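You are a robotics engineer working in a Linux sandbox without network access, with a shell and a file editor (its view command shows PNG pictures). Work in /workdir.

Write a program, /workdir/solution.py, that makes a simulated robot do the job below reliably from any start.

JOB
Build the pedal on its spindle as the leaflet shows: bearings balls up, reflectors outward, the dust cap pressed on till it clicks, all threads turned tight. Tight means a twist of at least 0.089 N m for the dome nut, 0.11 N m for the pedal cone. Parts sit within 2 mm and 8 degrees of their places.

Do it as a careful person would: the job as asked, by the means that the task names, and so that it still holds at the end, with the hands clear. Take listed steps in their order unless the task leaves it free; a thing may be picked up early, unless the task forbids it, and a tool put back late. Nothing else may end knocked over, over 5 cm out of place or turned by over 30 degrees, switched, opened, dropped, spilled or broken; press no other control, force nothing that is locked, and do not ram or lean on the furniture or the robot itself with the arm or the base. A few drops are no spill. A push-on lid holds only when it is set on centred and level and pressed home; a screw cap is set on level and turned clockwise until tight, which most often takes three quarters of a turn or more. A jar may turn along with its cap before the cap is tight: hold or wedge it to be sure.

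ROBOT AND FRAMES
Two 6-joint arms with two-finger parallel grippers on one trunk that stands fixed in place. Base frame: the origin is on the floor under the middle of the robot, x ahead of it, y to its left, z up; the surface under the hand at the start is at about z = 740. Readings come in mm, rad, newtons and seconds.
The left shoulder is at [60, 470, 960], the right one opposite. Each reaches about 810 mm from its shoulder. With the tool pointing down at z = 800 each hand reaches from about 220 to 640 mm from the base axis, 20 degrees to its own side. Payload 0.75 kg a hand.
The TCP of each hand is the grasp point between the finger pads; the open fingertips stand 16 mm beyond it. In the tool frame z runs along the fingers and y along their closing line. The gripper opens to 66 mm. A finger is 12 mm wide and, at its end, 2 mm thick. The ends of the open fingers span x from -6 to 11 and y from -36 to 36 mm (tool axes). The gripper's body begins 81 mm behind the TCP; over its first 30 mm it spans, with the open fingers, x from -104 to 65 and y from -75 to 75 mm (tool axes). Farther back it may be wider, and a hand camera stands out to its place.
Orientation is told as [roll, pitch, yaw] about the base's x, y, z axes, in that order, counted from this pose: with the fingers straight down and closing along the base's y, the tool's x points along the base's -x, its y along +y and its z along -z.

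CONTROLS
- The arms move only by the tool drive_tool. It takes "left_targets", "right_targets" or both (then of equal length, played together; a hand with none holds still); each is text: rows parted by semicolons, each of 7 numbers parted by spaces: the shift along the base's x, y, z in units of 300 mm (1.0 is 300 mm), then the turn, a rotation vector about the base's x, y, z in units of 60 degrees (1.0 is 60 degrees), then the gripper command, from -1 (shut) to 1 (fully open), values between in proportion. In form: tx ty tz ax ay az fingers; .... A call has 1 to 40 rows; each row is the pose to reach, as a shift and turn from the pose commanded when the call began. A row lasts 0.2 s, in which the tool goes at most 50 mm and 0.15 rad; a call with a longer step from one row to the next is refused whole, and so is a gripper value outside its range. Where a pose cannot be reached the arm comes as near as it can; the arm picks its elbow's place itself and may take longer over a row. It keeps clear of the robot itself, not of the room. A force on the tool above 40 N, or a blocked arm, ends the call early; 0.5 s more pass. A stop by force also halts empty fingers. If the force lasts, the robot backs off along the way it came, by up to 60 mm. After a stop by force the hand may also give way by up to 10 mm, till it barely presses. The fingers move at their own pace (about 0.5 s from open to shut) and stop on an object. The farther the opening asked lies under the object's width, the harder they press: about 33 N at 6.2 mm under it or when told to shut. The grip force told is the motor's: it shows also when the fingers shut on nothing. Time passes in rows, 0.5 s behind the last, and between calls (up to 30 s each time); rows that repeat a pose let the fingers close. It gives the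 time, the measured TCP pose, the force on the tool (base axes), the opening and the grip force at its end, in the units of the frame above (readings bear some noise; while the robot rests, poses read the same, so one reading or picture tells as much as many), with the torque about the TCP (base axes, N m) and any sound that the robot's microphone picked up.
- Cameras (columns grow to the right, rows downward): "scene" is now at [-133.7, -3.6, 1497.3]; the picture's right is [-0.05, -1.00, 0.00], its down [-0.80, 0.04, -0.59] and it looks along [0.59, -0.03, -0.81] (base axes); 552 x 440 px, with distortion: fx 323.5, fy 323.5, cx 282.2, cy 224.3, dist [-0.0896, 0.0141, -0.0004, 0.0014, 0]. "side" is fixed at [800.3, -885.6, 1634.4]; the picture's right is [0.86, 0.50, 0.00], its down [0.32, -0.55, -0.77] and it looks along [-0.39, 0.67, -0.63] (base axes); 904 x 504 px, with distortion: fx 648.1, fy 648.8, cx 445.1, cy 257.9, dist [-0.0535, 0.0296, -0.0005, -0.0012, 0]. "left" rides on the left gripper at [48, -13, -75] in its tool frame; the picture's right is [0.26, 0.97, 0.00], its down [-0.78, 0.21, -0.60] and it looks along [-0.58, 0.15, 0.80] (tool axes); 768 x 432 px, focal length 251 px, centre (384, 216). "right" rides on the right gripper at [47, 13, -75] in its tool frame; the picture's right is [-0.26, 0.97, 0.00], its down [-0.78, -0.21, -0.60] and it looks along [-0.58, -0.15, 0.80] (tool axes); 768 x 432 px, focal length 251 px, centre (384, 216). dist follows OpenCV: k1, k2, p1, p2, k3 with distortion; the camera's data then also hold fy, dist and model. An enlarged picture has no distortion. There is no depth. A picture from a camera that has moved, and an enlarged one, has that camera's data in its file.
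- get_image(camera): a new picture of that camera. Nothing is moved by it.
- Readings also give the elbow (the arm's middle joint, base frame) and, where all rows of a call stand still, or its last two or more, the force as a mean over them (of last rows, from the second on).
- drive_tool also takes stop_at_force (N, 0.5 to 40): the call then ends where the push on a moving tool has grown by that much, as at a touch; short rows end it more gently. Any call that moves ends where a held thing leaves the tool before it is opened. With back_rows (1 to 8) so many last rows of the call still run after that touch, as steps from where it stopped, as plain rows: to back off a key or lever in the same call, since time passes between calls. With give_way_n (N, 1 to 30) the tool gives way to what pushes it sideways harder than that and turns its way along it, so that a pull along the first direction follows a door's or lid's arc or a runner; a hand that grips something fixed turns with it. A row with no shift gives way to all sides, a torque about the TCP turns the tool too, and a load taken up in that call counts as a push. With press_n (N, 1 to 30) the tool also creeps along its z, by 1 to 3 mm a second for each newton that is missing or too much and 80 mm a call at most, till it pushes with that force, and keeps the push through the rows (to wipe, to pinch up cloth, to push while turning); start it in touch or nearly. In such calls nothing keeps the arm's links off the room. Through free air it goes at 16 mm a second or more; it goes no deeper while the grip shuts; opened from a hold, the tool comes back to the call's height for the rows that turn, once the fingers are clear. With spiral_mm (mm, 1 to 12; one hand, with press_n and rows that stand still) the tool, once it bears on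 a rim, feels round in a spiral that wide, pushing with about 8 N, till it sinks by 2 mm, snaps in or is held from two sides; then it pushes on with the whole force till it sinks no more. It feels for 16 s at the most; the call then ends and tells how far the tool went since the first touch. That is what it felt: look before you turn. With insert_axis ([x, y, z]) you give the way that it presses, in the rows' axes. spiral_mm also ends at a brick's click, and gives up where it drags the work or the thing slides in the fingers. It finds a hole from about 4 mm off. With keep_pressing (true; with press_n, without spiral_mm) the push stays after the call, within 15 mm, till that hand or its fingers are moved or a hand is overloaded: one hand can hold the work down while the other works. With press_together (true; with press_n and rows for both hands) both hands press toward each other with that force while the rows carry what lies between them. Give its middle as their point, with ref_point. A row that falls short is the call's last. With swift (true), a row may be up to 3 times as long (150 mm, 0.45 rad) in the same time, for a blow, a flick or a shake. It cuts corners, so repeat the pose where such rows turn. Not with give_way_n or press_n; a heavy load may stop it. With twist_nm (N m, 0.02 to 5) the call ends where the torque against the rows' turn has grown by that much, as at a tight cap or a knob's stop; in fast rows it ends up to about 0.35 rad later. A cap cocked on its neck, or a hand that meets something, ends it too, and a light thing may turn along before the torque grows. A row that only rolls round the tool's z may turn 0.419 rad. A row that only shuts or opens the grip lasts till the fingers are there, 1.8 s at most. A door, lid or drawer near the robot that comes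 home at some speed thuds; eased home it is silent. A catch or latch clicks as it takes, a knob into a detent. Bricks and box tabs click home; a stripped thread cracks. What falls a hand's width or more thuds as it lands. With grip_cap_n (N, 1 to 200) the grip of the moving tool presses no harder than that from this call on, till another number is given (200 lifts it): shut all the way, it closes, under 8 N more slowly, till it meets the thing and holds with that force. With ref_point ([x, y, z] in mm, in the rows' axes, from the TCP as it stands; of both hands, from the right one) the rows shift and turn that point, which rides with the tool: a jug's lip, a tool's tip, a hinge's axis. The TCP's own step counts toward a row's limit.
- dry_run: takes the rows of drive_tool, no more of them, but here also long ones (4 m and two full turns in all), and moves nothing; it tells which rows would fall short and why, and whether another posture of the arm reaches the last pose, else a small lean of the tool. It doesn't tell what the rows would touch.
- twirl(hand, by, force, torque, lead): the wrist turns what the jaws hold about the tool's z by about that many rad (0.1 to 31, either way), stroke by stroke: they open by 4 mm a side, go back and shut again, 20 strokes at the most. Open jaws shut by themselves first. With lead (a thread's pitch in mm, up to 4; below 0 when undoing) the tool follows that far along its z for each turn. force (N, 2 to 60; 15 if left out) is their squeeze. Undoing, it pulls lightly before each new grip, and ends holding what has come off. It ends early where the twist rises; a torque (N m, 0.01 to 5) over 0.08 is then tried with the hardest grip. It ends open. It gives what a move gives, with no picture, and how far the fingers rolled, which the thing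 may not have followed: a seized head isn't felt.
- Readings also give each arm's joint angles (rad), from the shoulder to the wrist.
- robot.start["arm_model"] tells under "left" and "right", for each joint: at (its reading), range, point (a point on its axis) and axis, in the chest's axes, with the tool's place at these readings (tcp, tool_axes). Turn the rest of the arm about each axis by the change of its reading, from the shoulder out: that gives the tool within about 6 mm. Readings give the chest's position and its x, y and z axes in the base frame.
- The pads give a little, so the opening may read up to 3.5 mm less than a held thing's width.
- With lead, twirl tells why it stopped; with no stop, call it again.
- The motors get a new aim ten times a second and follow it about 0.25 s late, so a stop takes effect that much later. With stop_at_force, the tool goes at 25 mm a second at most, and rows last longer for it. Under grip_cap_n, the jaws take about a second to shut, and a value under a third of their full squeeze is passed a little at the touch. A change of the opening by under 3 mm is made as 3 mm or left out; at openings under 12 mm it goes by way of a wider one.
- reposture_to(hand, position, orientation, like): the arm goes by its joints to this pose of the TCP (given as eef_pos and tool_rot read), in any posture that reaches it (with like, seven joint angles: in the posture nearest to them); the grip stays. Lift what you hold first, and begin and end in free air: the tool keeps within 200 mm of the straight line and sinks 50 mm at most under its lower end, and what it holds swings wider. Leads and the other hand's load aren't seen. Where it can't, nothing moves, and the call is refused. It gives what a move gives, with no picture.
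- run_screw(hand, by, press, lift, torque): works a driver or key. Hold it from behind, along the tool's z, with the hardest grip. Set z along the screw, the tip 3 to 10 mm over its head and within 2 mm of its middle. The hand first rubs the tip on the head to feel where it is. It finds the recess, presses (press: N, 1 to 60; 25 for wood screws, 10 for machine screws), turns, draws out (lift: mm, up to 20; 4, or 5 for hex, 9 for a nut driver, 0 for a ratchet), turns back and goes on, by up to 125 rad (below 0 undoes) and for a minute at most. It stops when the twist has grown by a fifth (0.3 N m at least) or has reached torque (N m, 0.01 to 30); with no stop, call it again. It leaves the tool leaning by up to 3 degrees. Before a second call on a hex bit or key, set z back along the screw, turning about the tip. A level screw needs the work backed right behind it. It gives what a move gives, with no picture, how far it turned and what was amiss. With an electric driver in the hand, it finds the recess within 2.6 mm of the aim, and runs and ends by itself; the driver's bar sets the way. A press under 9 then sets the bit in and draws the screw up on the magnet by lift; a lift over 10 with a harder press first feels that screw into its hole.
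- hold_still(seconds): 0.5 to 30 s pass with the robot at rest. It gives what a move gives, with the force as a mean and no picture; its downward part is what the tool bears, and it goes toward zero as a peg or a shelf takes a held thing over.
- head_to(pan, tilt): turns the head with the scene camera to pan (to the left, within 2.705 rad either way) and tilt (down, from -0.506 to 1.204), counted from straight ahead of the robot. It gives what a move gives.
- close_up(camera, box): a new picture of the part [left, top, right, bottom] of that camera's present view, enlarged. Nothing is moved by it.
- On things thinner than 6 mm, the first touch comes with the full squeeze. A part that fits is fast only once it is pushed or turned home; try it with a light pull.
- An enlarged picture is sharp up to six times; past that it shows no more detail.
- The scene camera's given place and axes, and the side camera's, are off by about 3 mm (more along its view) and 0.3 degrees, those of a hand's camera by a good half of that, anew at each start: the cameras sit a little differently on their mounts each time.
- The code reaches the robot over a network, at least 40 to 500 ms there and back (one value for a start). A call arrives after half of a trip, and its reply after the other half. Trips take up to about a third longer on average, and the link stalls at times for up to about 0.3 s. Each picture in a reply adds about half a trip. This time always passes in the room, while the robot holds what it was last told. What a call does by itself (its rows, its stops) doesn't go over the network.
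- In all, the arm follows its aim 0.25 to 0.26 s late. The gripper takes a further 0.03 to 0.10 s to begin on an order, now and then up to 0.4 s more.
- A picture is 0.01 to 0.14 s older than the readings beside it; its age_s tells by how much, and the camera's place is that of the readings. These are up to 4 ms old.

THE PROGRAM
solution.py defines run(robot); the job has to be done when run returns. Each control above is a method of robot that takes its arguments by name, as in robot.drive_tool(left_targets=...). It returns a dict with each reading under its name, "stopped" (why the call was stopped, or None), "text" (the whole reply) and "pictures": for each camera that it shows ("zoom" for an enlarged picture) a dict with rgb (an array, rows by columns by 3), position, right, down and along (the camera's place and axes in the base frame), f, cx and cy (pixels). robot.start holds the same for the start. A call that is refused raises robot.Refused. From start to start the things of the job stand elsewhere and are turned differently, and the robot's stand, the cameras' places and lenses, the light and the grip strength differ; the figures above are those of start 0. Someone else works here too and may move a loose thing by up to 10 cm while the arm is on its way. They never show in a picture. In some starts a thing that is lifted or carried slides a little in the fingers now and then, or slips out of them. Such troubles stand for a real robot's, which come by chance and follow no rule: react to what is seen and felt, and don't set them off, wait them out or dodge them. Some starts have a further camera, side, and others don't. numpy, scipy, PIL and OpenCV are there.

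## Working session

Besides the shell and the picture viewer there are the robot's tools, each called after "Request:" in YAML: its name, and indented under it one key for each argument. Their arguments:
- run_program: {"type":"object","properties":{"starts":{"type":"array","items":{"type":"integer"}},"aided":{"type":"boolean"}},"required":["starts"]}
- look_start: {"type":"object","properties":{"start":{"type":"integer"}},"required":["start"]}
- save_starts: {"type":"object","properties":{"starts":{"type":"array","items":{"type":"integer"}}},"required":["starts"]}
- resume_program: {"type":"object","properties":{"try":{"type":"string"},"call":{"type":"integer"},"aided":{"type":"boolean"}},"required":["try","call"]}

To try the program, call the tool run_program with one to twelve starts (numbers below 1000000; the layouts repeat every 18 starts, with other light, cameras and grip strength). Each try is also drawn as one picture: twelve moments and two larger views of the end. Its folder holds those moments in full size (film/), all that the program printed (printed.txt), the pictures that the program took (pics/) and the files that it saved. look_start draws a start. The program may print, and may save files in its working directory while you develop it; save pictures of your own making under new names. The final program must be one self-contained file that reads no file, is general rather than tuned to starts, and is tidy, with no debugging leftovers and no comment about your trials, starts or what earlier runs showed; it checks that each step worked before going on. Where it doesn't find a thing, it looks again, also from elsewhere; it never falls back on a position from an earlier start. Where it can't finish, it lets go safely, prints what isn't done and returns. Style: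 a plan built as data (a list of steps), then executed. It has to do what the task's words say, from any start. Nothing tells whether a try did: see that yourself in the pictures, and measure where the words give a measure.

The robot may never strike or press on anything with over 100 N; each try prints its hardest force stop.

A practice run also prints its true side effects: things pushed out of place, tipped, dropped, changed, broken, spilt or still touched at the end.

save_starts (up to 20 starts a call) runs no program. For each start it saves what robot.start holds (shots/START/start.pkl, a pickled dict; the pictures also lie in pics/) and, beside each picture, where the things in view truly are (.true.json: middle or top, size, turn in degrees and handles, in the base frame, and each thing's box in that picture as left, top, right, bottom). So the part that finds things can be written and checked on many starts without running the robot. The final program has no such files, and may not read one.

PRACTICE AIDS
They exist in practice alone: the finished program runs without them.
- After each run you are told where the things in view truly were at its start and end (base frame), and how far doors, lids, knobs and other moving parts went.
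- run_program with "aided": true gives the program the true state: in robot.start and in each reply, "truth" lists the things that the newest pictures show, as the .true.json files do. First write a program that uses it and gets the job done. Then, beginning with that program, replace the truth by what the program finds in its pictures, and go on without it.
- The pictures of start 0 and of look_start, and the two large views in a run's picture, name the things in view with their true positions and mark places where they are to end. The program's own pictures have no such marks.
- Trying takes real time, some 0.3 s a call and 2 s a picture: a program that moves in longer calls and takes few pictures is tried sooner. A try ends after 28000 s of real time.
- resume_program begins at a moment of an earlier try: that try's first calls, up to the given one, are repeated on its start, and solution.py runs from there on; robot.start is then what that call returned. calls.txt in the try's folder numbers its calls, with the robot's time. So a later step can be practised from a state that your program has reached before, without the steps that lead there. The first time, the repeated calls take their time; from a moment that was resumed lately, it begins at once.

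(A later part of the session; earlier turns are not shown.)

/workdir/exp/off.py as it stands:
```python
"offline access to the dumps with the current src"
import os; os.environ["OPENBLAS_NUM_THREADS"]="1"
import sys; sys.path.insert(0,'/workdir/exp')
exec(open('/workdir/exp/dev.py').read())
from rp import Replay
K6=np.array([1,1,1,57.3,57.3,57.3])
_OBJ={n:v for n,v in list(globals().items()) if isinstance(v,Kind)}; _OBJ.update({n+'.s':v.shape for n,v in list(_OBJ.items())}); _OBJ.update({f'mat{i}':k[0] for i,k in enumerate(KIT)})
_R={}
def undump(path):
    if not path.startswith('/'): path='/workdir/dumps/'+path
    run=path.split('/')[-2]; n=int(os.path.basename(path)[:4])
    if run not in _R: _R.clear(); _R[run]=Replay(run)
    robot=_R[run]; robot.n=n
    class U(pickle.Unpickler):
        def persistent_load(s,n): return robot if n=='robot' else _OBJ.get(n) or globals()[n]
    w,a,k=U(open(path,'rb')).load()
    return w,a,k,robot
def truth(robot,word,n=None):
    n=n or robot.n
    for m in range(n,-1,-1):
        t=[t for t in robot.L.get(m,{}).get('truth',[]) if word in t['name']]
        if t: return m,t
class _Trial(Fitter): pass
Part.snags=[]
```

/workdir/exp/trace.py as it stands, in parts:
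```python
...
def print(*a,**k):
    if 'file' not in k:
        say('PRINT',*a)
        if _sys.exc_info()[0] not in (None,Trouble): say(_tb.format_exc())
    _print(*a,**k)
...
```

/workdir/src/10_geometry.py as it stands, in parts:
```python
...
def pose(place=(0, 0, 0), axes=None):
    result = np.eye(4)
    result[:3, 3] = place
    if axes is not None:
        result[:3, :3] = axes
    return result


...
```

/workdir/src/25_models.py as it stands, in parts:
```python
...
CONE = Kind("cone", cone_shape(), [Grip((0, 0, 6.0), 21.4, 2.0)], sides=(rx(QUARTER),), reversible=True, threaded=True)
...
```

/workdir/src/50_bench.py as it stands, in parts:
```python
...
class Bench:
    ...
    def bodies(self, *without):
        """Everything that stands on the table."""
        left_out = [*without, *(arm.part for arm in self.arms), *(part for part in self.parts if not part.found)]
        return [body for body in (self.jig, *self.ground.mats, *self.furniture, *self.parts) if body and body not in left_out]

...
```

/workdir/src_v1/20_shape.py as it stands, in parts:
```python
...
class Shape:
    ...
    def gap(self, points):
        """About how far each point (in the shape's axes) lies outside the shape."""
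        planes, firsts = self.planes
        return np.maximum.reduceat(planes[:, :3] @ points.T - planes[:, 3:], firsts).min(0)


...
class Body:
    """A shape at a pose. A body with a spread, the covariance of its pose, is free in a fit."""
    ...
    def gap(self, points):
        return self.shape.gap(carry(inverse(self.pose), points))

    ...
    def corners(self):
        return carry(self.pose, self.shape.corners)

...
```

View /workdir/v/m.png

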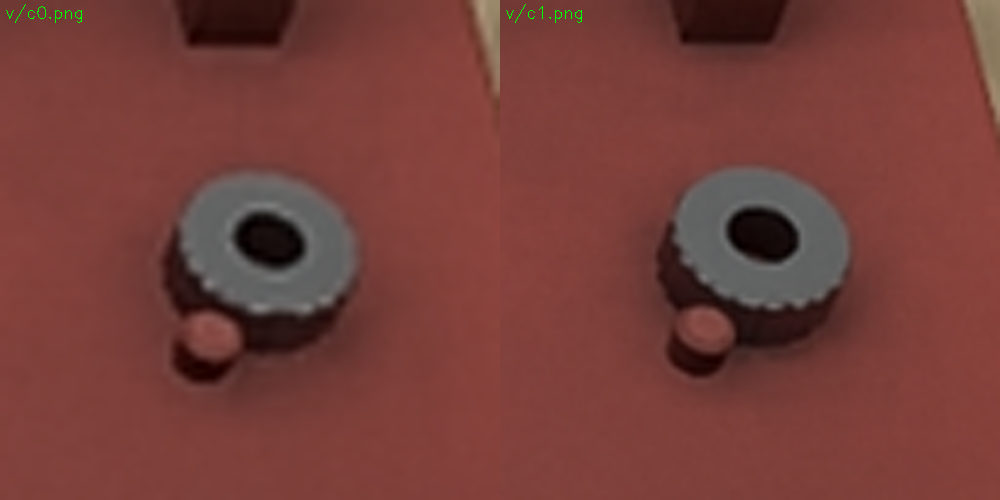

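```bash
cd /workdir/exp && cat >> c1.py <<'EOF'
for m in (*b.ground.mats,b.jig): print(m.pose.round(4)[2], m.corners[:,2].min().round(2))
p=b.parts[-1]; body=Body(CONE.shape,pose((427.5,-298,749.0)))
core=np.vstack([body.cloud,(body.cloud+body.middle)/2])
for o in b.bodies(p): print(o.name, np.mean(o.gap(core)<-0.3).round(2), o.gap(core).min().round(2))
EOF
python3 c1.py 046_start118 cone | tail -28; cat ../src/20_shape.py | sed -n 130,233p
```

```text
   False [ 429. -296.  760.] 0.0 -> [ 430.5 -299.6  759.7] 0.0 sup 0.19 credit 0.3 like 0.0 clash False
   False [ 420. -296.  760.] 0.0 -> [ 430.5 -299.7  759.7] -0.0 sup 0.19 credit 0.3 like 0.0 clash False
   False [ 426. -300.  760.] 0.0 -> [ 430.4 -299.9  759.7] 0.0 sup 0.19 credit 0.3 like 0.0 clash False
   False [ 422. -293.  760.] 0.0 -> [ 430.4 -299.9  759.7] -0.0 sup 0.19 credit 0.3 like 0.0 clash False
close [ 430.5 -299.7  759.7] 0.19439069810454693
[  0.     0.     1.   749.11] 739.35
[  0.     0.     1.   749.02] 739.42
[  0.     0.     1.   740.03] 739.84
jig 0.0 257.83
 0.18 -0.47
 0.0 456.8
 0.0 233.8
 0.0 175.81
reflector 0.0 33.92
reflector 0.0 30.21
seal 0.0 169.42
bearing 0.0 116.24
bearing 0.0 47.68
washer 0.0 75.68
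washer 0.0 51.44
dust cap 0.0 82.5
dome nut 0.0 169.15
dome nut 0.0 108.54
cone 0.28 -3.83
tread block 0.0 545.74
tread block 0.0 399.25
outer plate 0.0 443.79
studded plate 0.0 627.9
            centres, radii, slopes = self.rods[:, :3], self.rods[:, 3], self.rods[:, 4]
            rays = eye - centres
            cosine = (radii + slopes * rays[:, 2]) / np.maximum(norm(rays[:, :2], axis=1), 1e-6)
            for side in (1, -1):
                angles = np.arctan2(rays[:, 1], rays[:, 0]) + side * np.arccos(np.clip(cosine, -1, 1))
                out = np.c_[np.cos(angles), np.sin(angles), np.zeros(len(angles))]
                found.append((centres + radii[:, None] * out, unit(UP + slopes[:, None] * out),
                              self.rods[:, 5] * (abs(cosine) < 0.9)))
        for centre, radius, above in self.balls:
            ray, share = unit(eye - centre), radius / norm(eye - centre)
            u = unit(np.cross(ray, [0.3, 0.9, 0.01]))
            angles = np.arange(24)[:, None] * np.pi / 12
            out = np.cos(angles) * u + np.sin(angles) * np.cross(ray, u)
            points = centre + radius * (share * ray + np.sqrt(1 - share ** 2) * out)
            found.append((points, np.cross(ray, out), 1.0 * (points[:, 2] > above)))
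        return [np.concatenate(column) for column in zip(*found)]

    def hides(self, points, eye, skin=0.45):
        """Which points lie behind this shape from the eye (all in the shape's axes)."""
        hidden = np.zeros(len(points), bool)
        (middle, radius), (planes, firsts) = self.bounds, self.planes
        rays = eye - points
        share = np.clip(np.sum((middle - points) * rays, 1) / np.sum(rays * rays, 1), 0, 1)
        near = np.flatnonzero(norm(points + share[:, None] * rays - middle, axis=1) < radius)
        if len(near):
            room = planes[:, 3:] - skin - planes[:, :3] @ points[near].T
            rate = planes[:, :3] @ rays[near].T
            crossing = room / np.where(abs(rate) < 1e-9, 1e-9, rate)
            enter = np.maximum.reduceat(np.where(rate <= -1e-9, crossing, 0), firsts)
            leave = np.minimum.reduceat(np.where(rate > -1e-9, crossing, 1), firsts)
            hidden[near] = np.any(np.maximum(enter, 0) < np.minimum(leave, 1), axis=0)
        return hidden

    @cached_property
    def cloud(self):
        """Points all over the shape."""
        rings = [self.rods[:, :3] + self.rods[:, 3:4] * heading(angle) for angle in np.arange(6) * np.pi / 3]
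        points = np.vstack([self.corners, self.edges[:, :3], *rings])
        return points[np.unique(np.round(points / 2.5), axis=0, return_index=True)[1]]

    @cached_property
    def bounds(self):
        """The middle and radius of a ball that holds the shape."""
        middle = (self.corners.min(0) + self.corners.max(0)) / 2
        return middle, norm(self.corners - middle, axis=1).max()

    @cached_property
    def planes(self):
        """The half spaces of all solids, and where each solid's begin."""
        return np.vstack(self.solids), np.cumsum([0] + [len(solid) for solid in self.solids[:-1]])

    def gap(self, points):
        """About how far each point (in the shape's axes) lies outside the shape."""
        planes, firsts = self.planes
        return np.maximum.reduceat(planes[:, :3] @ points.T - planes[:, 3:], firsts).min(0)


def polygon(x, y, radius, count, phase=0.0):
    return [[x, y] + radius * heading(phase + 2 * np.pi * k / count)[:2] for k in range(count)]


def rectangle(x, y, length, width):
    return [(x + i * length / 2, y + j * width / 2) for i, j in ((-1, -1), (1, -1), (1, 1), (-1, 1))]


@dataclass(eq=False)
class Body:
    """A shape at a pose. A body with a spread, the covariance of its pose, is free in a fit."""
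    shape: Shape
    pose: np.ndarray
    spread: np.ndarray = None
    name: str = ""
    support: float = 0.0

    def moved(self, frame=None, spread=None):
        return Body(self.shape, self.pose if frame is None else frame, spread, self.name, self.support)

    def hides(self, points, eye):
        back = inverse(self.pose)
        return self.shape.hides(carry(back, points), carry(back, eye))

    def gap(self, points):
        return self.shape.gap(carry(inverse(self.pose), points))

    @property
    def cloud(self):
        return carry(self.pose, self.shape.cloud)

    @property
    def corners(self):
        return carry(self.pose, self.shape.corners)

    @property
    def middle(self):
        return carry(self.pose, self.shape.bounds[0])

    def surroundings(self, margin):
        return np.vstack([self.corners + way for way in around((0, 0, 0), margin)])

    @property
    def place(self):
        return self.pose[:3, 3]
```

```bash
cd /workdir && sed -n 1,340p src/70_skills.py
```

```text
# ---------------------------------------------------------------- handling things

ATTEMPTS = 7
CRUISE = TABLE + 170      # at this height the fingers pass over all the parts and the spindle


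class Worker:
    """Carries out one step of the plan, looking as it goes. It finds both arms parked and leaves them so."""

    def __init__(self, bench, step):
        self.bench, self.step = bench, step
        self.arm, self.move = bench.arms[0], None

    def work(self):
        raise NotImplementedError

    def carry_out(self):
        """Does the work, starting over after each mishap. Tells whether it got done."""
        mishaps = (Trouble, self.bench.robot.Refused, ValueError)
        for attempt in range(ATTEMPTS):
            try:
                if attempt:
                    self.recover(attempt)
                self.work()
                self.park()
                return True
            except mishaps as mishap:
                print(f"{self.step.title}: {mishap}")
        for action in (self.unload, self.park):
            with suppress(*mishaps):
                action()
        return False

    def unload(self):
        self.release()

    def recover(self, attempt):
        self.unload()
        self.park()
        self.bench.track_landmarks()

    def travel(self, goal):
        """A quick move to the goal by the lowest way that keeps clear of everything."""
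        arm, room = self.arm, Room(self.bench)
        ends, routes = (arm.hand, goal), []

        def margin(q):
            hand = arm.linkage.real(arm.linkage.forward(q))
            wanted = min(20, *(0.4 * norm(difference(hand, end) * [1, 1, 0.5, 80, 80, 80]) for end in ends))
            return min(room.gaps(hand, max(arm.gap, arm.opening), arm.load)) - wanted

        lowest = CRUISE if norm((goal - arm.hand)[:2, 3]) > 100 else min(end[2, 3] for end in ends)
        for level, inward in itertools.product(np.r_[lowest, lowest + 20:1030:25], (0, 60)):
            vias = [shifted(end, (-inward * (end[0, 3] > 380), 0, max(0, level - end[2, 3]))) for end in ends]
            path = arm.route(*[via for via, end in zip(vias, ends) if norm(via - end) > 1], goal)
            routes.append((min(map(margin, path[:-2]), default=0), path))
            if routes[-1][0] >= 0:
                break
        expect(arm.follow(max(routes, key=lambda route: route[0])[1]))

    def withdraw(self, distance):
        expect(self.arm.glide(self.arm.hand @ pose((0, 0, -distance)), 9))

    def park(self):
        arm = self.arm
        if not arm.load and Room(self.bench).gaps(arm.hand, arm.gap)[0] < 6:
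            self.withdraw(30)
        if norm(arm.hand - arm.home) > 60:
            self.travel(arm.home)
        arm.go_home()

    def use(self, arm):
        if arm is not self.arm and norm(self.arm.hand - self.arm.home) > 60:
            self.park()
        if arm is not self.arm or norm(arm.hand - arm.home) < 60:
            arm.go_home()       # a stop of the other arm may have shifted its aim
        self.arm = arm

    def scout(self, part):
        """Looks for a part from straight above with the hands' cameras, first where it was last."""
        bench = self.bench
        areas = [np.array([x, y, TABLE]) for x, y in (part.place[:2], *itertools.product((290, 440, 590), range(-480, 481, 160)))]
        for middle in sorted(areas, key=lambda area: norm(area - part.place)):
            views = [(arm, pose(middle + 290 * UP, tool_axes(azimuth, 0.15)) @ inverse(arm.mount))
                     for arm in bench.arms for azimuth in np.arange(24) * WHOLE / 24]
            arm, hand = min(views, key=lambda view: view[0].linkage.strain(view[1]))
            if arm.linkage.strain(hand) < np.inf and min(Room(bench).gaps(hand, FULL_OPENING)) > 20:
                self.use(arm)
                arm.opening = FULL_OPENING
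                self.travel(hand)
                body = bench.match(part, bench.look(arm, bench.landmark_near(middle), middle + box(210, 220, 0), 0))
                if body.support > FOUND:
                    return part.adopt(body)
        raise Trouble(f"the {part.name} was not found")

    def approach(self, part, plan):
        """Brings a hand before the part, and plans anew until the part lies as the plan took it to."""
        for _ in range(4):
            self.move, planned, inverted = plan(), part.corners, part.inverted
            self.use(self.move.arm)
            self.arm.opening = self.move.opening + 12
            self.travel(part.pose @ self.move.hold @ pose((0, 0, -65)))
            self.bench.study(self.arm, part, afresh=True)
            moved = max(2 * KDTree(planned).query(part.corners)[0].max(), norm(planned - part.corners, axis=1).max())
            if moved < 8 and part.inverted == inverted:
                return
        raise Trouble(f"the {part.name} could not be made out")

    def grasp(self, part):
        arm, move = self.arm, self.move
        arm.opening = move.opening
        for back, across, up, tilt in ((20, 1.5, 4, 2), (0, 0.8, 1.3 - move.grip.depth / 4, 1.2)):
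            expect(arm.glide(part.pose @ move.hold @ pose((0, 0, -back - 2)), 10))
            self.bench.study(arm, part, afresh=False)
            arm.settle(part.pose @ move.hold @ pose((0, 0, -back)), across=across, up=up, tilt=tilt)
        low = Room(self.bench).sunk(raised(part.pose @ move.hold, -0.8), move.opening)
        if low:     # it is taken with the fingertips on the ground, and lightly, or it would pop out of them
            arm.dip((0, 0, FINGER_TIP), 1.6)
        part.handled = True
        arm.set_fingers(move.grip.width - (3.5 if low and not part.kind.period else part.kind.squeeze))
        if not self.gripping or arm.gap > move.grip.width + 1.5:
            raise Trouble(f"the fingers missed the {part.name}")

    @property
    def gripping(self):
        """Whether the part keeps the fingers apart; they may have slackened without losing it."""
        return self.arm.gap > max(1.5, self.move.grip.width - (3.5 if self.arm.read("gripper_force") > 3 else 1.5))

    def pick(self, part, lift):
        self.grasp(part)
        arm, pinch = self.arm, pose(self.move.grip.point, self.move.hold[:3, :3])
        held = inverse(arm.hand) @ part.pose @ pinch
        held = pose(held[:3, 3] * (1, 0, 1), swung(held, 1, (0, 1, 0))[:3, :3]) @ inverse(pinch)
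        arm.part, arm.load = part, part.moved(held)
        expect(arm.glide(raised(arm.hand, lift), 5))
        self.check_load(afresh=True)

    def check_load(self, sight=None, afresh=False):
        """Finds how the part sits between the fingers. It may slide and tip, but a large change must show clearly."""
        arm, load, grip = self.arm, self.arm.load, self.move.grip
        if not self.gripping:
            raise Trouble(f"the {load.name} left the fingers")
        view = Sight([sight.pictures[-1] if sight else arm.picture(carry(arm.hand, load.surroundings(8)))], arm.mount)
        screens = fingers_at(arm.gap) + [body.moved(inverse(arm.hand) @ body.pose) for body in (self.bench.jig, *self.bench.fitted)]
        tip, proof = (0.6, 0.2) if grip.point[2] > 20 else (3, 0.1)
        play = doubt_at(np.diag([1.0, 0.25, 1.0, tip * DEG, 3 * DEG, DEG]) ** 2, load.place - carry(load.pose, grip.point))
        best = load.moved(spread=play / 100)
        fit([view], [best], screens, (3,))
        for doubtful in (1, 9):
            body = load.moved(spread=doubtful * play)
            gain = settle_on(view, [body], body, screens) - best.support
            if gain > min(0.1 * norm(body.place - load.place), proof) * (not afresh):
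                best = body
            if best.support > 0.5:
                break
        if best.support < 0.35:
            raise Trouble(f"the {load.name} does not sit right in the fingers")
        load.pose, load.support = best.pose, best.support
        if tilt_of(self.move.hold @ load.pose) > 0.4:
            raise Trouble(f"the {load.name} has swung round in the fingers")

    def release(self, opening=None):
        arm = self.arm
        if arm.part:
            arm.part.pose, arm.part.spread = arm.hand @ arm.load.pose, doubt(2, 2, 3, 3)
        arm.part = arm.load = None
        if self.move:
            arm.set_fingers(opening or max(arm.opening, self.move.opening))

    def put_down(self):
        """Leaves the held part at the move's goal on the table."""
        arm, bench, goal, part = self.arm, self.bench, self.move.goal, self.arm.part
        self.travel(raised(goal @ inverse(arm.load.pose), 25))
        bench.look(arm, bench.landmark_near(goal[:3, 3]), needed=0)
        with suppress(Trouble):
            self.check_load()
        expect(arm.glide(raised(goal, 7) @ inverse(arm.load.pose)))
        arm.settle(raised(goal, 5) @ inverse(arm.load.pose), arm.load.place, across=3, up=1.5, tilt=0.8)
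        arm.dip(arm.load.place, (arm.hand @ arm.load.pose - goal)[2, 3] + 1)
        self.release()
        part.pose = bench.ground.rested(part.shape, part.kind.settled(goal[:3, :3]), part.middle[None])[0]
        part.spread, part.perches = doubt(5, 0, 0, 5 * bool(part.kind.period or part.lying)), []
        part.note_ends(part.inverted)
        self.withdraw(65)
        bench.study(arm, part, afresh=True)


class Surveyor(Worker):
    """Finds the things on the table."""

    def work(self):
        self.bench.survey()

    def recover(self, attempt):
        self.park()


class Hauler(Worker):
    """Slides the jig along the table, by its collar, to where the arms work well on it."""

    def work(self):
        for _ in range(6):
            move = Planner(self.bench, self.bench.jig).towing()
            if not move:
                break
            self.tow(move)

    def tow(self, move):
        jig = self.bench.jig
        self.approach(jig, lambda: move)
        self.grasp(jig)
        arm = self.arm
        start, hold = arm.hand, inverse(jig.pose) @ arm.hand
        for _ in range(2):
            way = (move.goal @ hold - arm.hand)[:3, 3] * (1, 1, 0)
            if norm(way) > 8 and arm.gap > move.grip.width - 1:
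                goal = pose([*(arm.hand[:2, 3] + unit(way)[:2] * min(50, norm(way))), start[2, 3]], start[:3, :3])
                arm.glide(goal, 9, free=False, push=10 * unit(way) + 4 * UP)
        self.release()
        moved = arm.hand @ inverse(hold)
        jig.pose = upright(*moved[:2, 3], TABLE, yaw_of(moved))
        self.withdraw(100)
        self.park()
        self.bench.track_landmarks()


# ---------------------------------------------------------------- fitting parts

HARDEST_PUSH = 32.0     # N
STROKE_END = 2.6        # the wrist turns threads between this angle and its opposite


def likeliest_hole(misses):
    """Where a hole most likely lies from where it was seen, given the places at which a part did not go in."""
    places = np.mgrid[-10:11, -10:11, 0:1].reshape(3, -1).T / 5

    def nearness(spot, spread=0.5):
        return np.exp(-0.5 * (norm((places - spot)[:, :2], axis=1) / spread) ** 2)

    belief = nearness(0, 0.6) * np.prod([1 - 0.7 * nearness(miss) for miss in misses], axis=0)
    return max(places, key=lambda spot: belief @ nearness(spot))


class Fitter(Worker):
    """Fetches a part, slips it on and presses it home."""

    def __init__(self, bench, step):
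        super().__init__(bench, step)
        loose = [part for part in bench.parts if part.kind is step.kind and part.seat is None]
        self.part = max(loose, key=lambda part: part.found)
        self.site = None        # the part's seat on the jig, turned as the hand brings it
        self.seat = None        # and where that was last seen
        self.height = None      # how far above the seat the part was left, once it is on
        self.delivery = None    # the move that took it toward the pedal, while it may be there

    def work(self):
        if self.height is None:
            if not self.arm.load:
                self.fetch()
            self.put_on()
        if self.part.seat is None:
            self.finish()
        self.part.pose, self.part.seat = self.bench.jig.pose @ self.site, self.site

    def fetch(self):
        """Takes the part up, by way of a better place on the table if need be."""
        bench, part, step = self.bench, self.part, self.step
        for _ in range(6):
            try:
                self.approach(part, lambda: Planner(bench, part).next_move(bench.jig.pose @ step.seat, step.depth))
            except HemmedIn:
                if self.is_on(part.pose):
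                    raise
                self.drag()
                continue
            if self.move.final:
                self.seat, self.site = self.move.goal, inverse(bench.jig.pose) @ self.move.goal
            self.pick(part, 30 + step.depth * self.is_on(part.pose))
            if self.move.final:
                self.delivery = self.move
                return
            self.put_down()
        raise Trouble(f"the {part.name} could not be taken as it must go on")

    def drag(self):
        """Draws the part away from what hems it in, unless a close look shows that it can be taken after all."""
        bench, part, step = self.bench, self.part, self.step
        self.approach(part, lambda: Planner(bench, part).dragging())
        with suppress(HemmedIn):
            Planner(bench, part).next_move(bench.jig.pose @ step.seat, step.depth)
            return
        arm, hand, way = self.arm, part.pose @ self.move.hold, (self.move.goal - part.pose)[:3, 3] * (1, 1, 0)
        part.handled, part.perches = True, []
        expect(arm.glide(raised(hand, 6), 10, opening=self.move.grip.width))
        arm.settle(raised(hand, 4), across=1.5, up=2, tilt=3)
        for goal in (hand, shifted(hand, way)):
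            expect(arm.glide(goal, 3, free=False, push=-4 * UP))
        self.withdraw(65)
        part.pose, part.spread = shifted(part.pose, 0.8 * way), doubt(6, 2, 3, 15)
        bench.study(arm, part, afresh=True)

    def is_on(self, frame, above=0.0):
        """Whether the part, at this pose, is on its spindle, stud or slot."""
        offset = (frame - self.bench.jig.pose @ self.step.seat)[:3, 3]
        return norm(offset[:2]) < 3 and -3 < offset[2] < self.step.depth + above

    @property
    def carrying(self):
        """Whether the part is in the fingers and can be taken away, being at most just started on its way down."""
        start = 0 if self.part.kind.threaded else 6
        return bool(self.arm.load) and self.gripping and not self.is_on(self.arm.hand @ self.arm.load.pose, -start)

    def unload(self):
        if not self.carrying:
            return self.release()
        self.delivery, self.move = None, Planner(self.bench, self.part).putting_away(replace(self.move, hold=inverse(self.arm.load.pose)))
        self.put_down()

    def recover(self, attempt):
        """Gets the hand clear, with the part if that may do, and finds out where things are."""
        bench, part = self.bench, self.part
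        part.snags.append(self.arm.hand)
        if not (self.carrying and self.move.final and attempt % 2):
            self.unload()
        self.park()
        was_on, self.height = self.height is not None, None
        bench.track_landmarks()
        if self.arm.load or part.seat is not None:
            return
        if self.delivery and self.seen_on():
            height = max(0, part.corners[:, 2].max() - carry(self.seat, part.shape.corners)[:, 2].max())
            if not was_on or height < 1.5 or part.kind.threaded or part.kind.tight:
                self.height = height
            return
        self.park()
        if not bench.seek(part, bench.glance(around(part.place, 130))) or attempt % 3 == 0:
            self.scout(part)

    def seen_on(self):
        """Goes to look whether the part has stayed on the pedal."""
```

```bash
cd /workdir && cat src/60_planning.py src/80_plan.py
```

```text
# ---------------------------------------------------------------- planning moves

PLAY = 8.0      # the fingers open this much wider than a part
PAD_AXIS = (0.5, 0, 12.5)      # where the pads hold a part that the wrist is to turn
PAD_CORNERS = np.array([(-2, 0, FINGER_TIP), (9, 0, FINGER_TIP)])
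GUARD = Body(guard_shape(), pose())
CLOCK = np.arange(12) * WHOLE / 12
UPRIGHT_REACH = 560.0       # from a shoulder to where a hand that points down works well on the pedal


class HemmedIn(Trouble):
    """A part lies where no hand can take it."""


class Room:
    """Tells how near a hand comes to the things about it."""

    def __init__(self, bench, *without):
        self.ground, self.bodies = bench.ground, [*bench.bodies(*without), GUARD]
        self.clouds = [body.cloud for body in self.bodies]
        self.boxes = np.array([(cloud.min(0), cloud.max(0)) for cloud in self.clouds])

    def gap(self, mover, enough):
        corners = mover.corners
        gap = min(enough, corners[:, 2].min() - TABLE)
        low, high = corners.min(0) - gap, corners.max(0) + gap
        for k in np.flatnonzero(np.all((self.boxes[:, 0] < high) & (self.boxes[:, 1] > low), axis=1)):
            near = self.clouds[k][np.all((self.clouds[k] > low) & (self.clouds[k] < high), axis=1)]
            gap = min(gap, self.bodies[k].gap(corners).min(), mover.gap(near).min(initial=gap))
        return gap

    def gaps(self, hand, opening, load=None):
        """How far the fingers with their load, and the rest of the gripper, keep from everything."""
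        riders = fingers_at(opening) + ([load] if load else [])
        return min(self.gap(body.moved(hand @ body.pose), 25) for body in riders), self.gap(Body(GRIPPER, hand), 30)

    def sunk(self, hand, opening):
        """How far the hand must rise for its fingertips to clear the ground as they shut."""
        halves = opening / 2 + 2, (opening - PLAY) / 2
        tips = carry(hand, np.vstack([PAD_CORNERS + (0, side * half, 0) for half in halves for side in FINGERS]))
        return max(0, (self.ground.height(tips) + 0.4 - tips[:, 2]).max())


@dataclass(eq=False)
class Move:
    """An arm takes a part and brings it to a goal."""
    grip: Grip
    hold: np.ndarray            # the hand in the part's axes
    pitch: float                # of the fingers against the part's axis
    arm: Arm = None
    goal: np.ndarray = None
    cost: float = 0.0
    final: bool = False         # whether the goal is on the pedal

    @property
    def opening(self):
        return self.grip.width + PLAY


@cache
def holds(kind):
    """The moves, as yet without arm or goal, in which the hand itself clears the part."""
    found = []
    for grip, pitch in itertools.product(kind.grips, np.arange(-100, 101, 5 if kind.period == HALF else 10) * DEG):
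        pad = PAD_AXIS if kind.threaded and not pitch else (3.5 + 3 * np.sin(2 * pitch), 0, 12.5)
        for yaw in grip.phase + np.arange(0, WHOLE - 0.01, grip.period or 15 * DEG):
            hold = pose(grip.point, tool_axes(yaw, pitch) @ rx(grip.cant)) @ inverse(pose(pad))
            cloud = carry(inverse(hold), kind.shape.cloud)
            if GRIPPER.gap(cloud).min() > 3 and all(finger.gap(cloud).min() > 1.5 for finger in fingers_at(grip.width + PLAY)):
                found.append(Move(grip, hold, pitch))
    return found


def slant(hand):
    """A cost for a hand that leans, above all with its camera low."""
    return 2.5 * np.arccos(min(1, -hand[2, 2])) ** 2 + 2 * min(0, hand[2, 0]) ** 2


def cheapest(moves, risk):
    """The move whose cost and risk are least together, or None. Risks take time to reckon."""
    best = None
    for move in sorted(moves, key=lambda option: option.cost):
        if move.cost >= (best.cost - 0.3 if best else np.inf):
            break
        move.cost += risk(move)
        if move.cost < (best.cost if best else np.inf):
            best = move
    return best


class Planner:
    """Chooses the arm, the hold and the goal for one part."""

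    def __init__(self, bench, part):
        self.bench, self.part, self.kind, self.room = bench, part, part.kind, Room(bench, part)
        self.known = {}

    def remembered(self, function, hand, *more):
        key = (function, np.int32(np.round(hand * 20)).tobytes(), more)
            self.known[key] = function(hand, *more)

    def effort(self, arm, hand):
        """A cost for an awkward pose, or one like those that went wrong."""
        again = sum(np.exp(-(norm((hand - snag) * (50, 50, 50, 1)) / 40) ** 2) for snag in self.part.snags)
        return self.remembered(arm.linkage.strain, hand) + slant(hand) + 1.5 * again

    def risk(self, hands, opening):
        """A cost for the tightest of these poses. A fingertip may just touch what is under it."""
        worst = 0
        for hand in hands:
            fingers, gripper = self.remembered(self.room.gaps, raised(hand, 2), opening)
            if fingers < 0.8 or gripper < 5:
                return np.inf
            worst = max(worst, 5 * np.exp(-fingers / 0.8) * (fingers < 2.3) + 6 * np.exp(-gripper / 6))
        wider = self.remembered(self.room.gaps, raised(hands[0], 2), opening + 5)[0]
        return worst + 0.4 * max(0, 2 - wider)

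    def risk_on_table(self, move, frame):
        hand = frame @ move.hold
        return self.risk([hand @ pose((0, 0, -back)) for back in (0, 20, 45, 70)] + [raised(hand, 35)], move.opening)

    def blindness(self, hand, move):
        """A cost that grows as the jig, seen past the fingers and the part, tells less about where the part is."""
        lens, part = move.arm.lens, Body(self.kind.shape, hand @ inverse(move.hold))
        sight, fingers = Sight([lens], hand @ move.arm.mount), [body.moved(hand @ body.pose) for body in fingers_at(move.grip.width)]
        points, _, normals, weights, _ = sight.samples(self.bench.jig, lens, [part, *fingers])
        rates = np.einsum("ni,nij->nj", normals, sight.pixel_rates(lens, points))
        rates = np.c_[rates, np.cross(points - part.place, rates)]
        covariance = np.linalg.inv(rates.T * weights @ rates + np.eye(6) / 1000)
        return np.clip(0.8 * (np.trace(covariance[:2, :2]) - 1), 0, 10)

    def takings(self, frame):
        """The moves, as yet without a goal, that take the part from this pose."""
        for move in holds(self.kind):
            hand = frame @ move.hold
            up = unit(hand[2, :3] * (1, 0, 1))
            rise = self.room.sunk(hand, move.opening) / (hand[2, :3] @ up) if hand[2, 2] < -0.4 else np.inf
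            depths = (carry(inverse(move.hold), move.grip.point) - PAD_CORNERS) @ up - rise
            for arm in self.bench.arms if max(depths) > move.grip.depth else []:
                depth = max(depths) if self.kind.period else np.mean(depths)
                cost = self.effort(arm, hand) + move.grip.cost + 2 / np.clip(depth, 0.3, 2) - 1
                if cost < np.inf:
                    yield replace(move, hold=move.hold @ pose(rise * up), arm=arm, cost=cost)

    def fitting(self, frame, seat, depth):
        """The best move from this pose straight on to the seat, which lies so deep under its entry."""
        period = 0 if self.kind.threaded else self.kind.period
        goals = [seat @ upright(0, 0, 0, yaw) for yaw in np.arange(0, WHOLE - 0.01, period or 30 * DEG)]
        moves = [replace(move, goal=goal, final=True, cost=move.cost + 1.5 * self.effort(move.arm, raised(goal @ move.hold, depth + 6)))
                 for move in self.takings(frame) if move.grip.fits and abs(move.pitch) < (0.01 if self.kind.threaded else 1.3) for goal in goals]
        for move in moves if self.kind.threaded else []:
            move.cost += 0.5 * (move.arm.linkage.joints(move.goal @ move.hold)[5] + 1)      # leaves room for a long first stroke

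        def risk(move):
            hands = [raised(move.goal @ move.hold, height) for height in (min(depth, self.kind.drop), 8 + depth / 2, 8 + depth)]
            tightness = self.risk_on_table(move, frame) + self.risk(hands, move.opening)
            return tightness + (self.blindness(raised(hands[2], -8), move) if tightness < np.inf else 0)

        return cheapest(moves, risk)

    def free_spots(self):
        """Places well apart where the part may be put down, those that both arms reach best first."""
        radius = self.kind.radius
        spots = np.mgrid[240:640:10, -450:450:10, TABLE:TABLE + 1].reshape(3, -1).T
        clear = KDTree(np.vstack(self.room.clouds)[:, :2]).query(spots[:, :2])[0] - radius
        spots = spots[(clear > 18) & (clear < 70) & (self.bench.foreign.query(spots)[0] > radius + 30)]
        farthest = np.max([norm(spots - arm.linkage.shoulder, axis=1) for arm in self.bench.arms], axis=0)
        chosen = []
        for spot in spots[np.argsort(farthest + 0.3 * norm(spots - self.part.place, axis=1))]:
            if all(norm(spot - other) > 25 + radius for other in chosen):
                chosen.append(spot)
                yield spot

    def put_at(self, move, spot, axes, onward):
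        """The move with a goal on the table."""
        goal = self.remembered(self.resting, pose(spot, axes))
        effort = self.effort(move.arm, goal @ move.hold)
        drop = self.room.sunk(goal @ move.hold, move.opening) if effort < np.inf else 0
        return replace(move, goal=raised(goal, drop), final=False, cost=move.cost + effort + onward + 0.2 * drop)

    def resting(self, frame):
        return self.room.ground.rested(self.kind.shape, frame[:3, :3], frame[None, :3, 3])[0]

    def standing(self, moves, onward):
        """The best of these moves with a goal at which the part is left upright; onward lists poses and their costs."""
        options = []
        for move, (frame, cost) in itertools.product(moves, onward):
            leans = (move.pitch, np.clip(move.pitch, -0.35, 0.35), move.pitch + 0.25, move.pitch - 0.25)
            for tilt in np.unique(np.clip(move.pitch - np.array(leans), -self.kind.tip, self.kind.tip)):
                axes = turn(tilt * (frame @ move.hold)[:3, 1]) @ frame[:3, :3]
                options.append(self.put_at(move, frame[:3, 3], axes, cost + 3 * abs(tilt)))
        return cheapest(options, lambda move: self.risk_on_table(move, move.goal))

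    def putting_away(self, move):
        """This move, with a goal on the table."""
        spots = itertools.islice(self.free_spots(), 30)
        move = self.standing([replace(move, cost=0)], [(upright(*spot, yaw), 0) for spot in spots for yaw in CLOCK])
        if not move:
            raise Trouble(f"no place to put the {self.part.name} down was found")
        return move

    def relays(self, deed):
        """For each spot from which the deed could be done: the poses in which the part could stand there, with their costs."""
        for spot in itertools.islice(self.free_spots(), 50):
            count = round(self.kind.period / CLOCK[1]) or 1
            sequels = [deed(self.resting(upright(*spot, yaw))) for yaw in CLOCK[:count]]
            if any(sequels):
                yield [(upright(*spot, yaw), sequel.cost + 2) for yaw, sequel in zip(CLOCK, itertools.cycle(sequels)) if sequel]

    def safe_takings(self, frame):
        """The best taking for each arm, grip and pitch."""
        groups = {}
        for move in self.takings(frame):
            groups.setdefault((move.arm, move.grip, move.pitch), []).append(move)
        return list(filter(None, (cheapest(group, lambda move: self.risk_on_table(move, frame)) for group in groups.values())))

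    def tipping(self, frame):
        """The best move that stands the part on its rim where it is."""
        options = []
        for move, tilt, yaw in itertools.product(self.safe_takings(frame), (QUARTER, 82 * DEG), CLOCK):
            axes = rz(yaw) @ turn(np.copysign(tilt, move.pitch) * move.hold[:3, 1])
            options.append(self.put_at(move, frame[:3, 3], axes, 10 * (QUARTER - tilt)))
        return cheapest(options, lambda move: self.risk_on_table(move, move.goal))

    def turning(self, frame):
        """The best move that leaves a lying part where it can be taken by its top end."""
        moves, options = self.safe_takings(frame), []
        for spot, yaw in itertools.product(itertools.islice(self.free_spots(), 8), CLOCK):
            axes = rz(yaw) @ frame[:3, :3]
            there = self.resting(pose(spot, axes))
            sequel = cheapest([move for move in self.takings(there) if abs(move.pitch) < 0.9 + self.kind.tip / 2],
                              lambda move: self.risk_on_table(move, there))
            options += [self.put_at(move, spot, axes, sequel.cost) for move in moves if sequel]
        return cheapest(options, lambda move: self.risk_on_table(move, move.goal))

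    def next_move(self, seat, depth):
        """Straight on to the pedal, or over on its rim if it is inverted; unless another place serves better for that."""
        def deed(frame):
            return self.tipping(frame) if self.part.inverted else self.fitting(frame, seat, depth)

        direct = deed(self.part.pose)
        if direct and direct.cost < 7 + 6 * self.part.inverted:
            return direct
        relay = self.standing(self.safe_takings(self.part.pose), sum(itertools.islice(self.relays(deed), 8), []))
        if not direct and not relay and self.part.lying:
            relay = self.turning(self.part.pose)
        if not direct and not relay:
            raise HemmedIn(f"no way to take the {self.part.name} was found")
        return min(filter(None, (direct, relay)), key=lambda move: move.cost)

    def dragging(self):
        """A move in which the shut fingertips bear on the part's back and draw it into the open, or within reach."""
        part, cloud, others = self.part, self.part.cloud, np.vstack(self.room.clouds)
        things = KDTree(others[others[:, 2] > cloud[:, 2].min() + 2, :2])
        top = np.r_[part.middle[:2], cloud[np.argsort(norm((cloud - part.middle)[:, :2], axis=1))[:len(cloud) // 3], 2].max()]
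        grip, moves = Grip(carry(inverse(part.pose), top), 8.0, 0), []
        for way in (length * heading(yaw) for length in (24, 48) for yaw in CLOCK):
            ranges = [things.query((cloud + way * share)[:, :2])[0] for share in (0.2, 0.4, 0.7, 1)]
            reach = min(norm((top + way - arm.linkage.shoulder)[:2]) for arm in self.bench.arms)
            gain = 10 * np.sqrt(np.minimum(ranges, 30)).mean() - 0.1 * max(0, abs(reach - 400) - 100)
            gain -= 90 * (self.bench.foreign.query(cloud + way)[0].min() < 25)
            for arm, yaw, lean in itertools.product(self.bench.arms, CLOCK, (0, 0.3, 0.6)):
                hand = pose(top, tool_axes(yaw, lean)) @ pose((-3.5, 0, -FINGER_TIP))
                cost = self.effort(arm, hand) + self.effort(arm, shifted(hand, way)) - gain
                moves.append(Move(grip, inverse(part.pose) @ hand, lean, arm, shifted(part.pose, way), cost))
        move = cheapest(moves, lambda option: self.risk([raised(frame @ option.hold, 4) for frame in (part.pose, option.goal)], grip.width))
        if not move:
            raise Trouble(f"the {part.name} cannot be reached")
        return move

    def tamping(self, seat, ready):
        """A move in which the fingertips bear on the part's top, as squarely as can be; one arm stands ready."""
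        grip, moves = Grip((0, 0, self.kind.top[0]), self.kind.top[1], 0), []
        yaws = np.arange(0, WHOLE - 0.01, HALF if self.kind.period else 5 * DEG)
        for arm, pitch, yaw in itertools.product(self.bench.arms, np.arange(-30, 31, 5) * DEG, yaws):
            hold = pose(grip.point, tool_axes(yaw, pitch))
            hold = hold @ inverse(pose((3.5 - 5 * np.clip(12 * hold[2, 0], -1, 1), 0, FINGER_TIP + 0.5)))
            turn = norm(difference(seat @ hold, arm.hand)[3:]) if arm is ready else 2
            moves.append(Move(grip, hold, pitch, arm, seat, self.effort(arm, raised(seat @ hold, 20)) + 20 * abs(pitch) + turn))
        move = cheapest(moves, lambda option: self.risk([raised(seat @ option.hold, 7)], option.opening)
                        + self.risk([raised(seat @ option.hold, 2)], grip.width))
        if not move:
            raise Trouble(f"the {self.part.name} cannot be reached")
        return move

    def towing(self):
        """A straight slide of the jig to where the arms work better on it, or None."""
        jig = self.part
        ways = np.mgrid[-250:101:10, -200:201:10, 0:1].reshape(3, -1).T.astype(float)
        studs = carry(jig.pose, [(-STUD_OFFSET, 0, 0), (STUD_OFFSET, 0, 0)]) + ways[:, None]
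        left, right = (norm((studs - arm.linkage.shoulder)[..., :2], axis=2).max(1) - UPRIGHT_REACH for arm in self.bench.arms)
        shared = 4 * np.maximum(right, 0) + 1.2 * np.maximum(left, 0)
        handed_over = 4 * np.maximum(left, 0) + 0.7 * abs(right - 115) + 120
        margins = self.bench.foreign.query(carry(jig.pose, box(94, 70, 0)) + ways[:, None])[0].min(1)
        costs = np.minimum(shared, handed_over) + 0.7 * np.maximum(38 - margins, 0) + 0.05 * norm(ways, axis=1) + 30 * ways.any(1)
        base = jig.cloud[jig.cloud[:, 2] < TABLE + 1][::2, :2]
        things = KDTree(np.vstack(self.room.clouds)[:, :2])
        at_first, takings = things.query(base)[0].min(), list(self.takings(jig.pose))
        for k in np.argsort(costs):
            way, length = ways[k], norm(ways[k])
            if not length:
                break
            stations = np.arange(length, 0, -12)
            if margins[k] > 6 and all(things.query(base + way[:2] * gone / length)[0].min() > min(12, at_first - 1 + gone / 15) for gone in stations):
                goal = shifted(jig.pose, way)
                moves = [replace(move, goal=goal, cost=move.cost + self.effort(move.arm, goal @ move.hold)
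                                 - 3 * abs((goal @ move.hold)[:3, 1] @ way) / length) for move in takings]
                move = cheapest(moves, lambda option: self.risk_on_table(option, jig.pose) + self.risk_on_table(option, option.goal))
                if move:
                    return move
        return None


# ---------------------------------------------------------------- the plan

@dataclass
class Gate:
    """An edge that a part must pass on its way down."""
    z: float                # above the table
    aim: float              # how near the part must be aimed there


@dataclass
class Step:
    title: str
    worker: type
    kind: Kind = None       # the part that is fitted
    x: float = 0.0          # its seat on the jig: along it,
    z: float = 0.0          # and above the table
    gates: tuple = ()
    guide: Kind = JIG       # what it goes on
    turns: float = 0.0      # of its thread
    twist: float = 0.0      # N m at the wrist, which include the wrist's friction and that of the hand's side load

    @property
    def depth(self):
        return self.gates[0].z - self.z

    @property
    def seat(self):
        return upright(self.x, 0, self.z, HALF * (self.x < 0))


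SPINDLE, SHOULDER, LIPS = Gate(129.0, 0.6), Gate(114.0, 0.3), Gate(46.7, 0.5)
STUD, SLOT, CUP = Gate(122.6, 0.4), Gate(110.3, 0.3), Gate(119.0, 0.3)
PLAN = [
    Step("find the parts", Surveyor),
    Step("bring the jig within reach", Hauler),
    Step("fit the seal", Fitter, SEAL, 0, 34.3, (SPINDLE, SHOULDER)),
    Step("fit the inner bearing", Fitter, BEARING, 0, 36.9, (SPINDLE, SHOULDER)),
    Step("fit the studded plate", Fitter, STUDDED_PLATE, 0, 42.0, (SPINDLE, SHOULDER, LIPS)),
    Step("fit the barrel", Fitter, BARREL, 0, 45.0, (SPINDLE, SHOULDER)),
    Step("fit the first tread block", Fitter, BLOCK, 32.0, 45.0, (STUD,), STUDDED_PLATE),
    Step("fit the second tread block", Fitter, BLOCK, -32.0, 45.0, (STUD,), STUDDED_PLATE),
    Step("fit the first reflector", Fitter, REFLECTOR, 41.3, 51.0, (SLOT,), BLOCK),
    Step("fit the second reflector", Fitter, REFLECTOR, -41.3, 51.0, (SLOT,), BLOCK),
    Step("fit the outer plate", Fitter, OUTER_PLATE, 0, 111.0, (SPINDLE, STUD), STUDDED_PLATE),
    Step("fit the first washer", Fitter, WASHER, 32.0, 114.0, (STUD,), OUTER_PLATE),
    Step("fit the second washer", Fitter, WASHER, -32.0, 114.0, (STUD,), OUTER_PLATE),
    Step("screw on the first dome nut", Screwer, NUT, 32.0, 115.6, (STUD,), OUTER_PLATE, 6.5, 0.28),
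    Step("screw on the second dome nut", Screwer, NUT, -32.0, 115.6, (STUD,), OUTER_PLATE, 6.5, 0.28),
    Step("fit the outer bearing", Fitter, BEARING, 0, 114.9, (SPINDLE, CUP)),
    Step("screw on the cone", Screwer, CONE, 0, 120.1, (SPINDLE,), JIG, 4.2, 0.28),
    Step("press on the dust cap", Snapper, CAP, 0, 114.8, (SPINDLE,)),
]


def run(robot):
    bench = Bench(robot)
    for count, step in enumerate(PLAN):
        if not step.worker(bench, step).carry_out():
            print("Not done: " + "; ".join(left.title for left in PLAN[count:]))
            return
    print("The pedal is built.")
```

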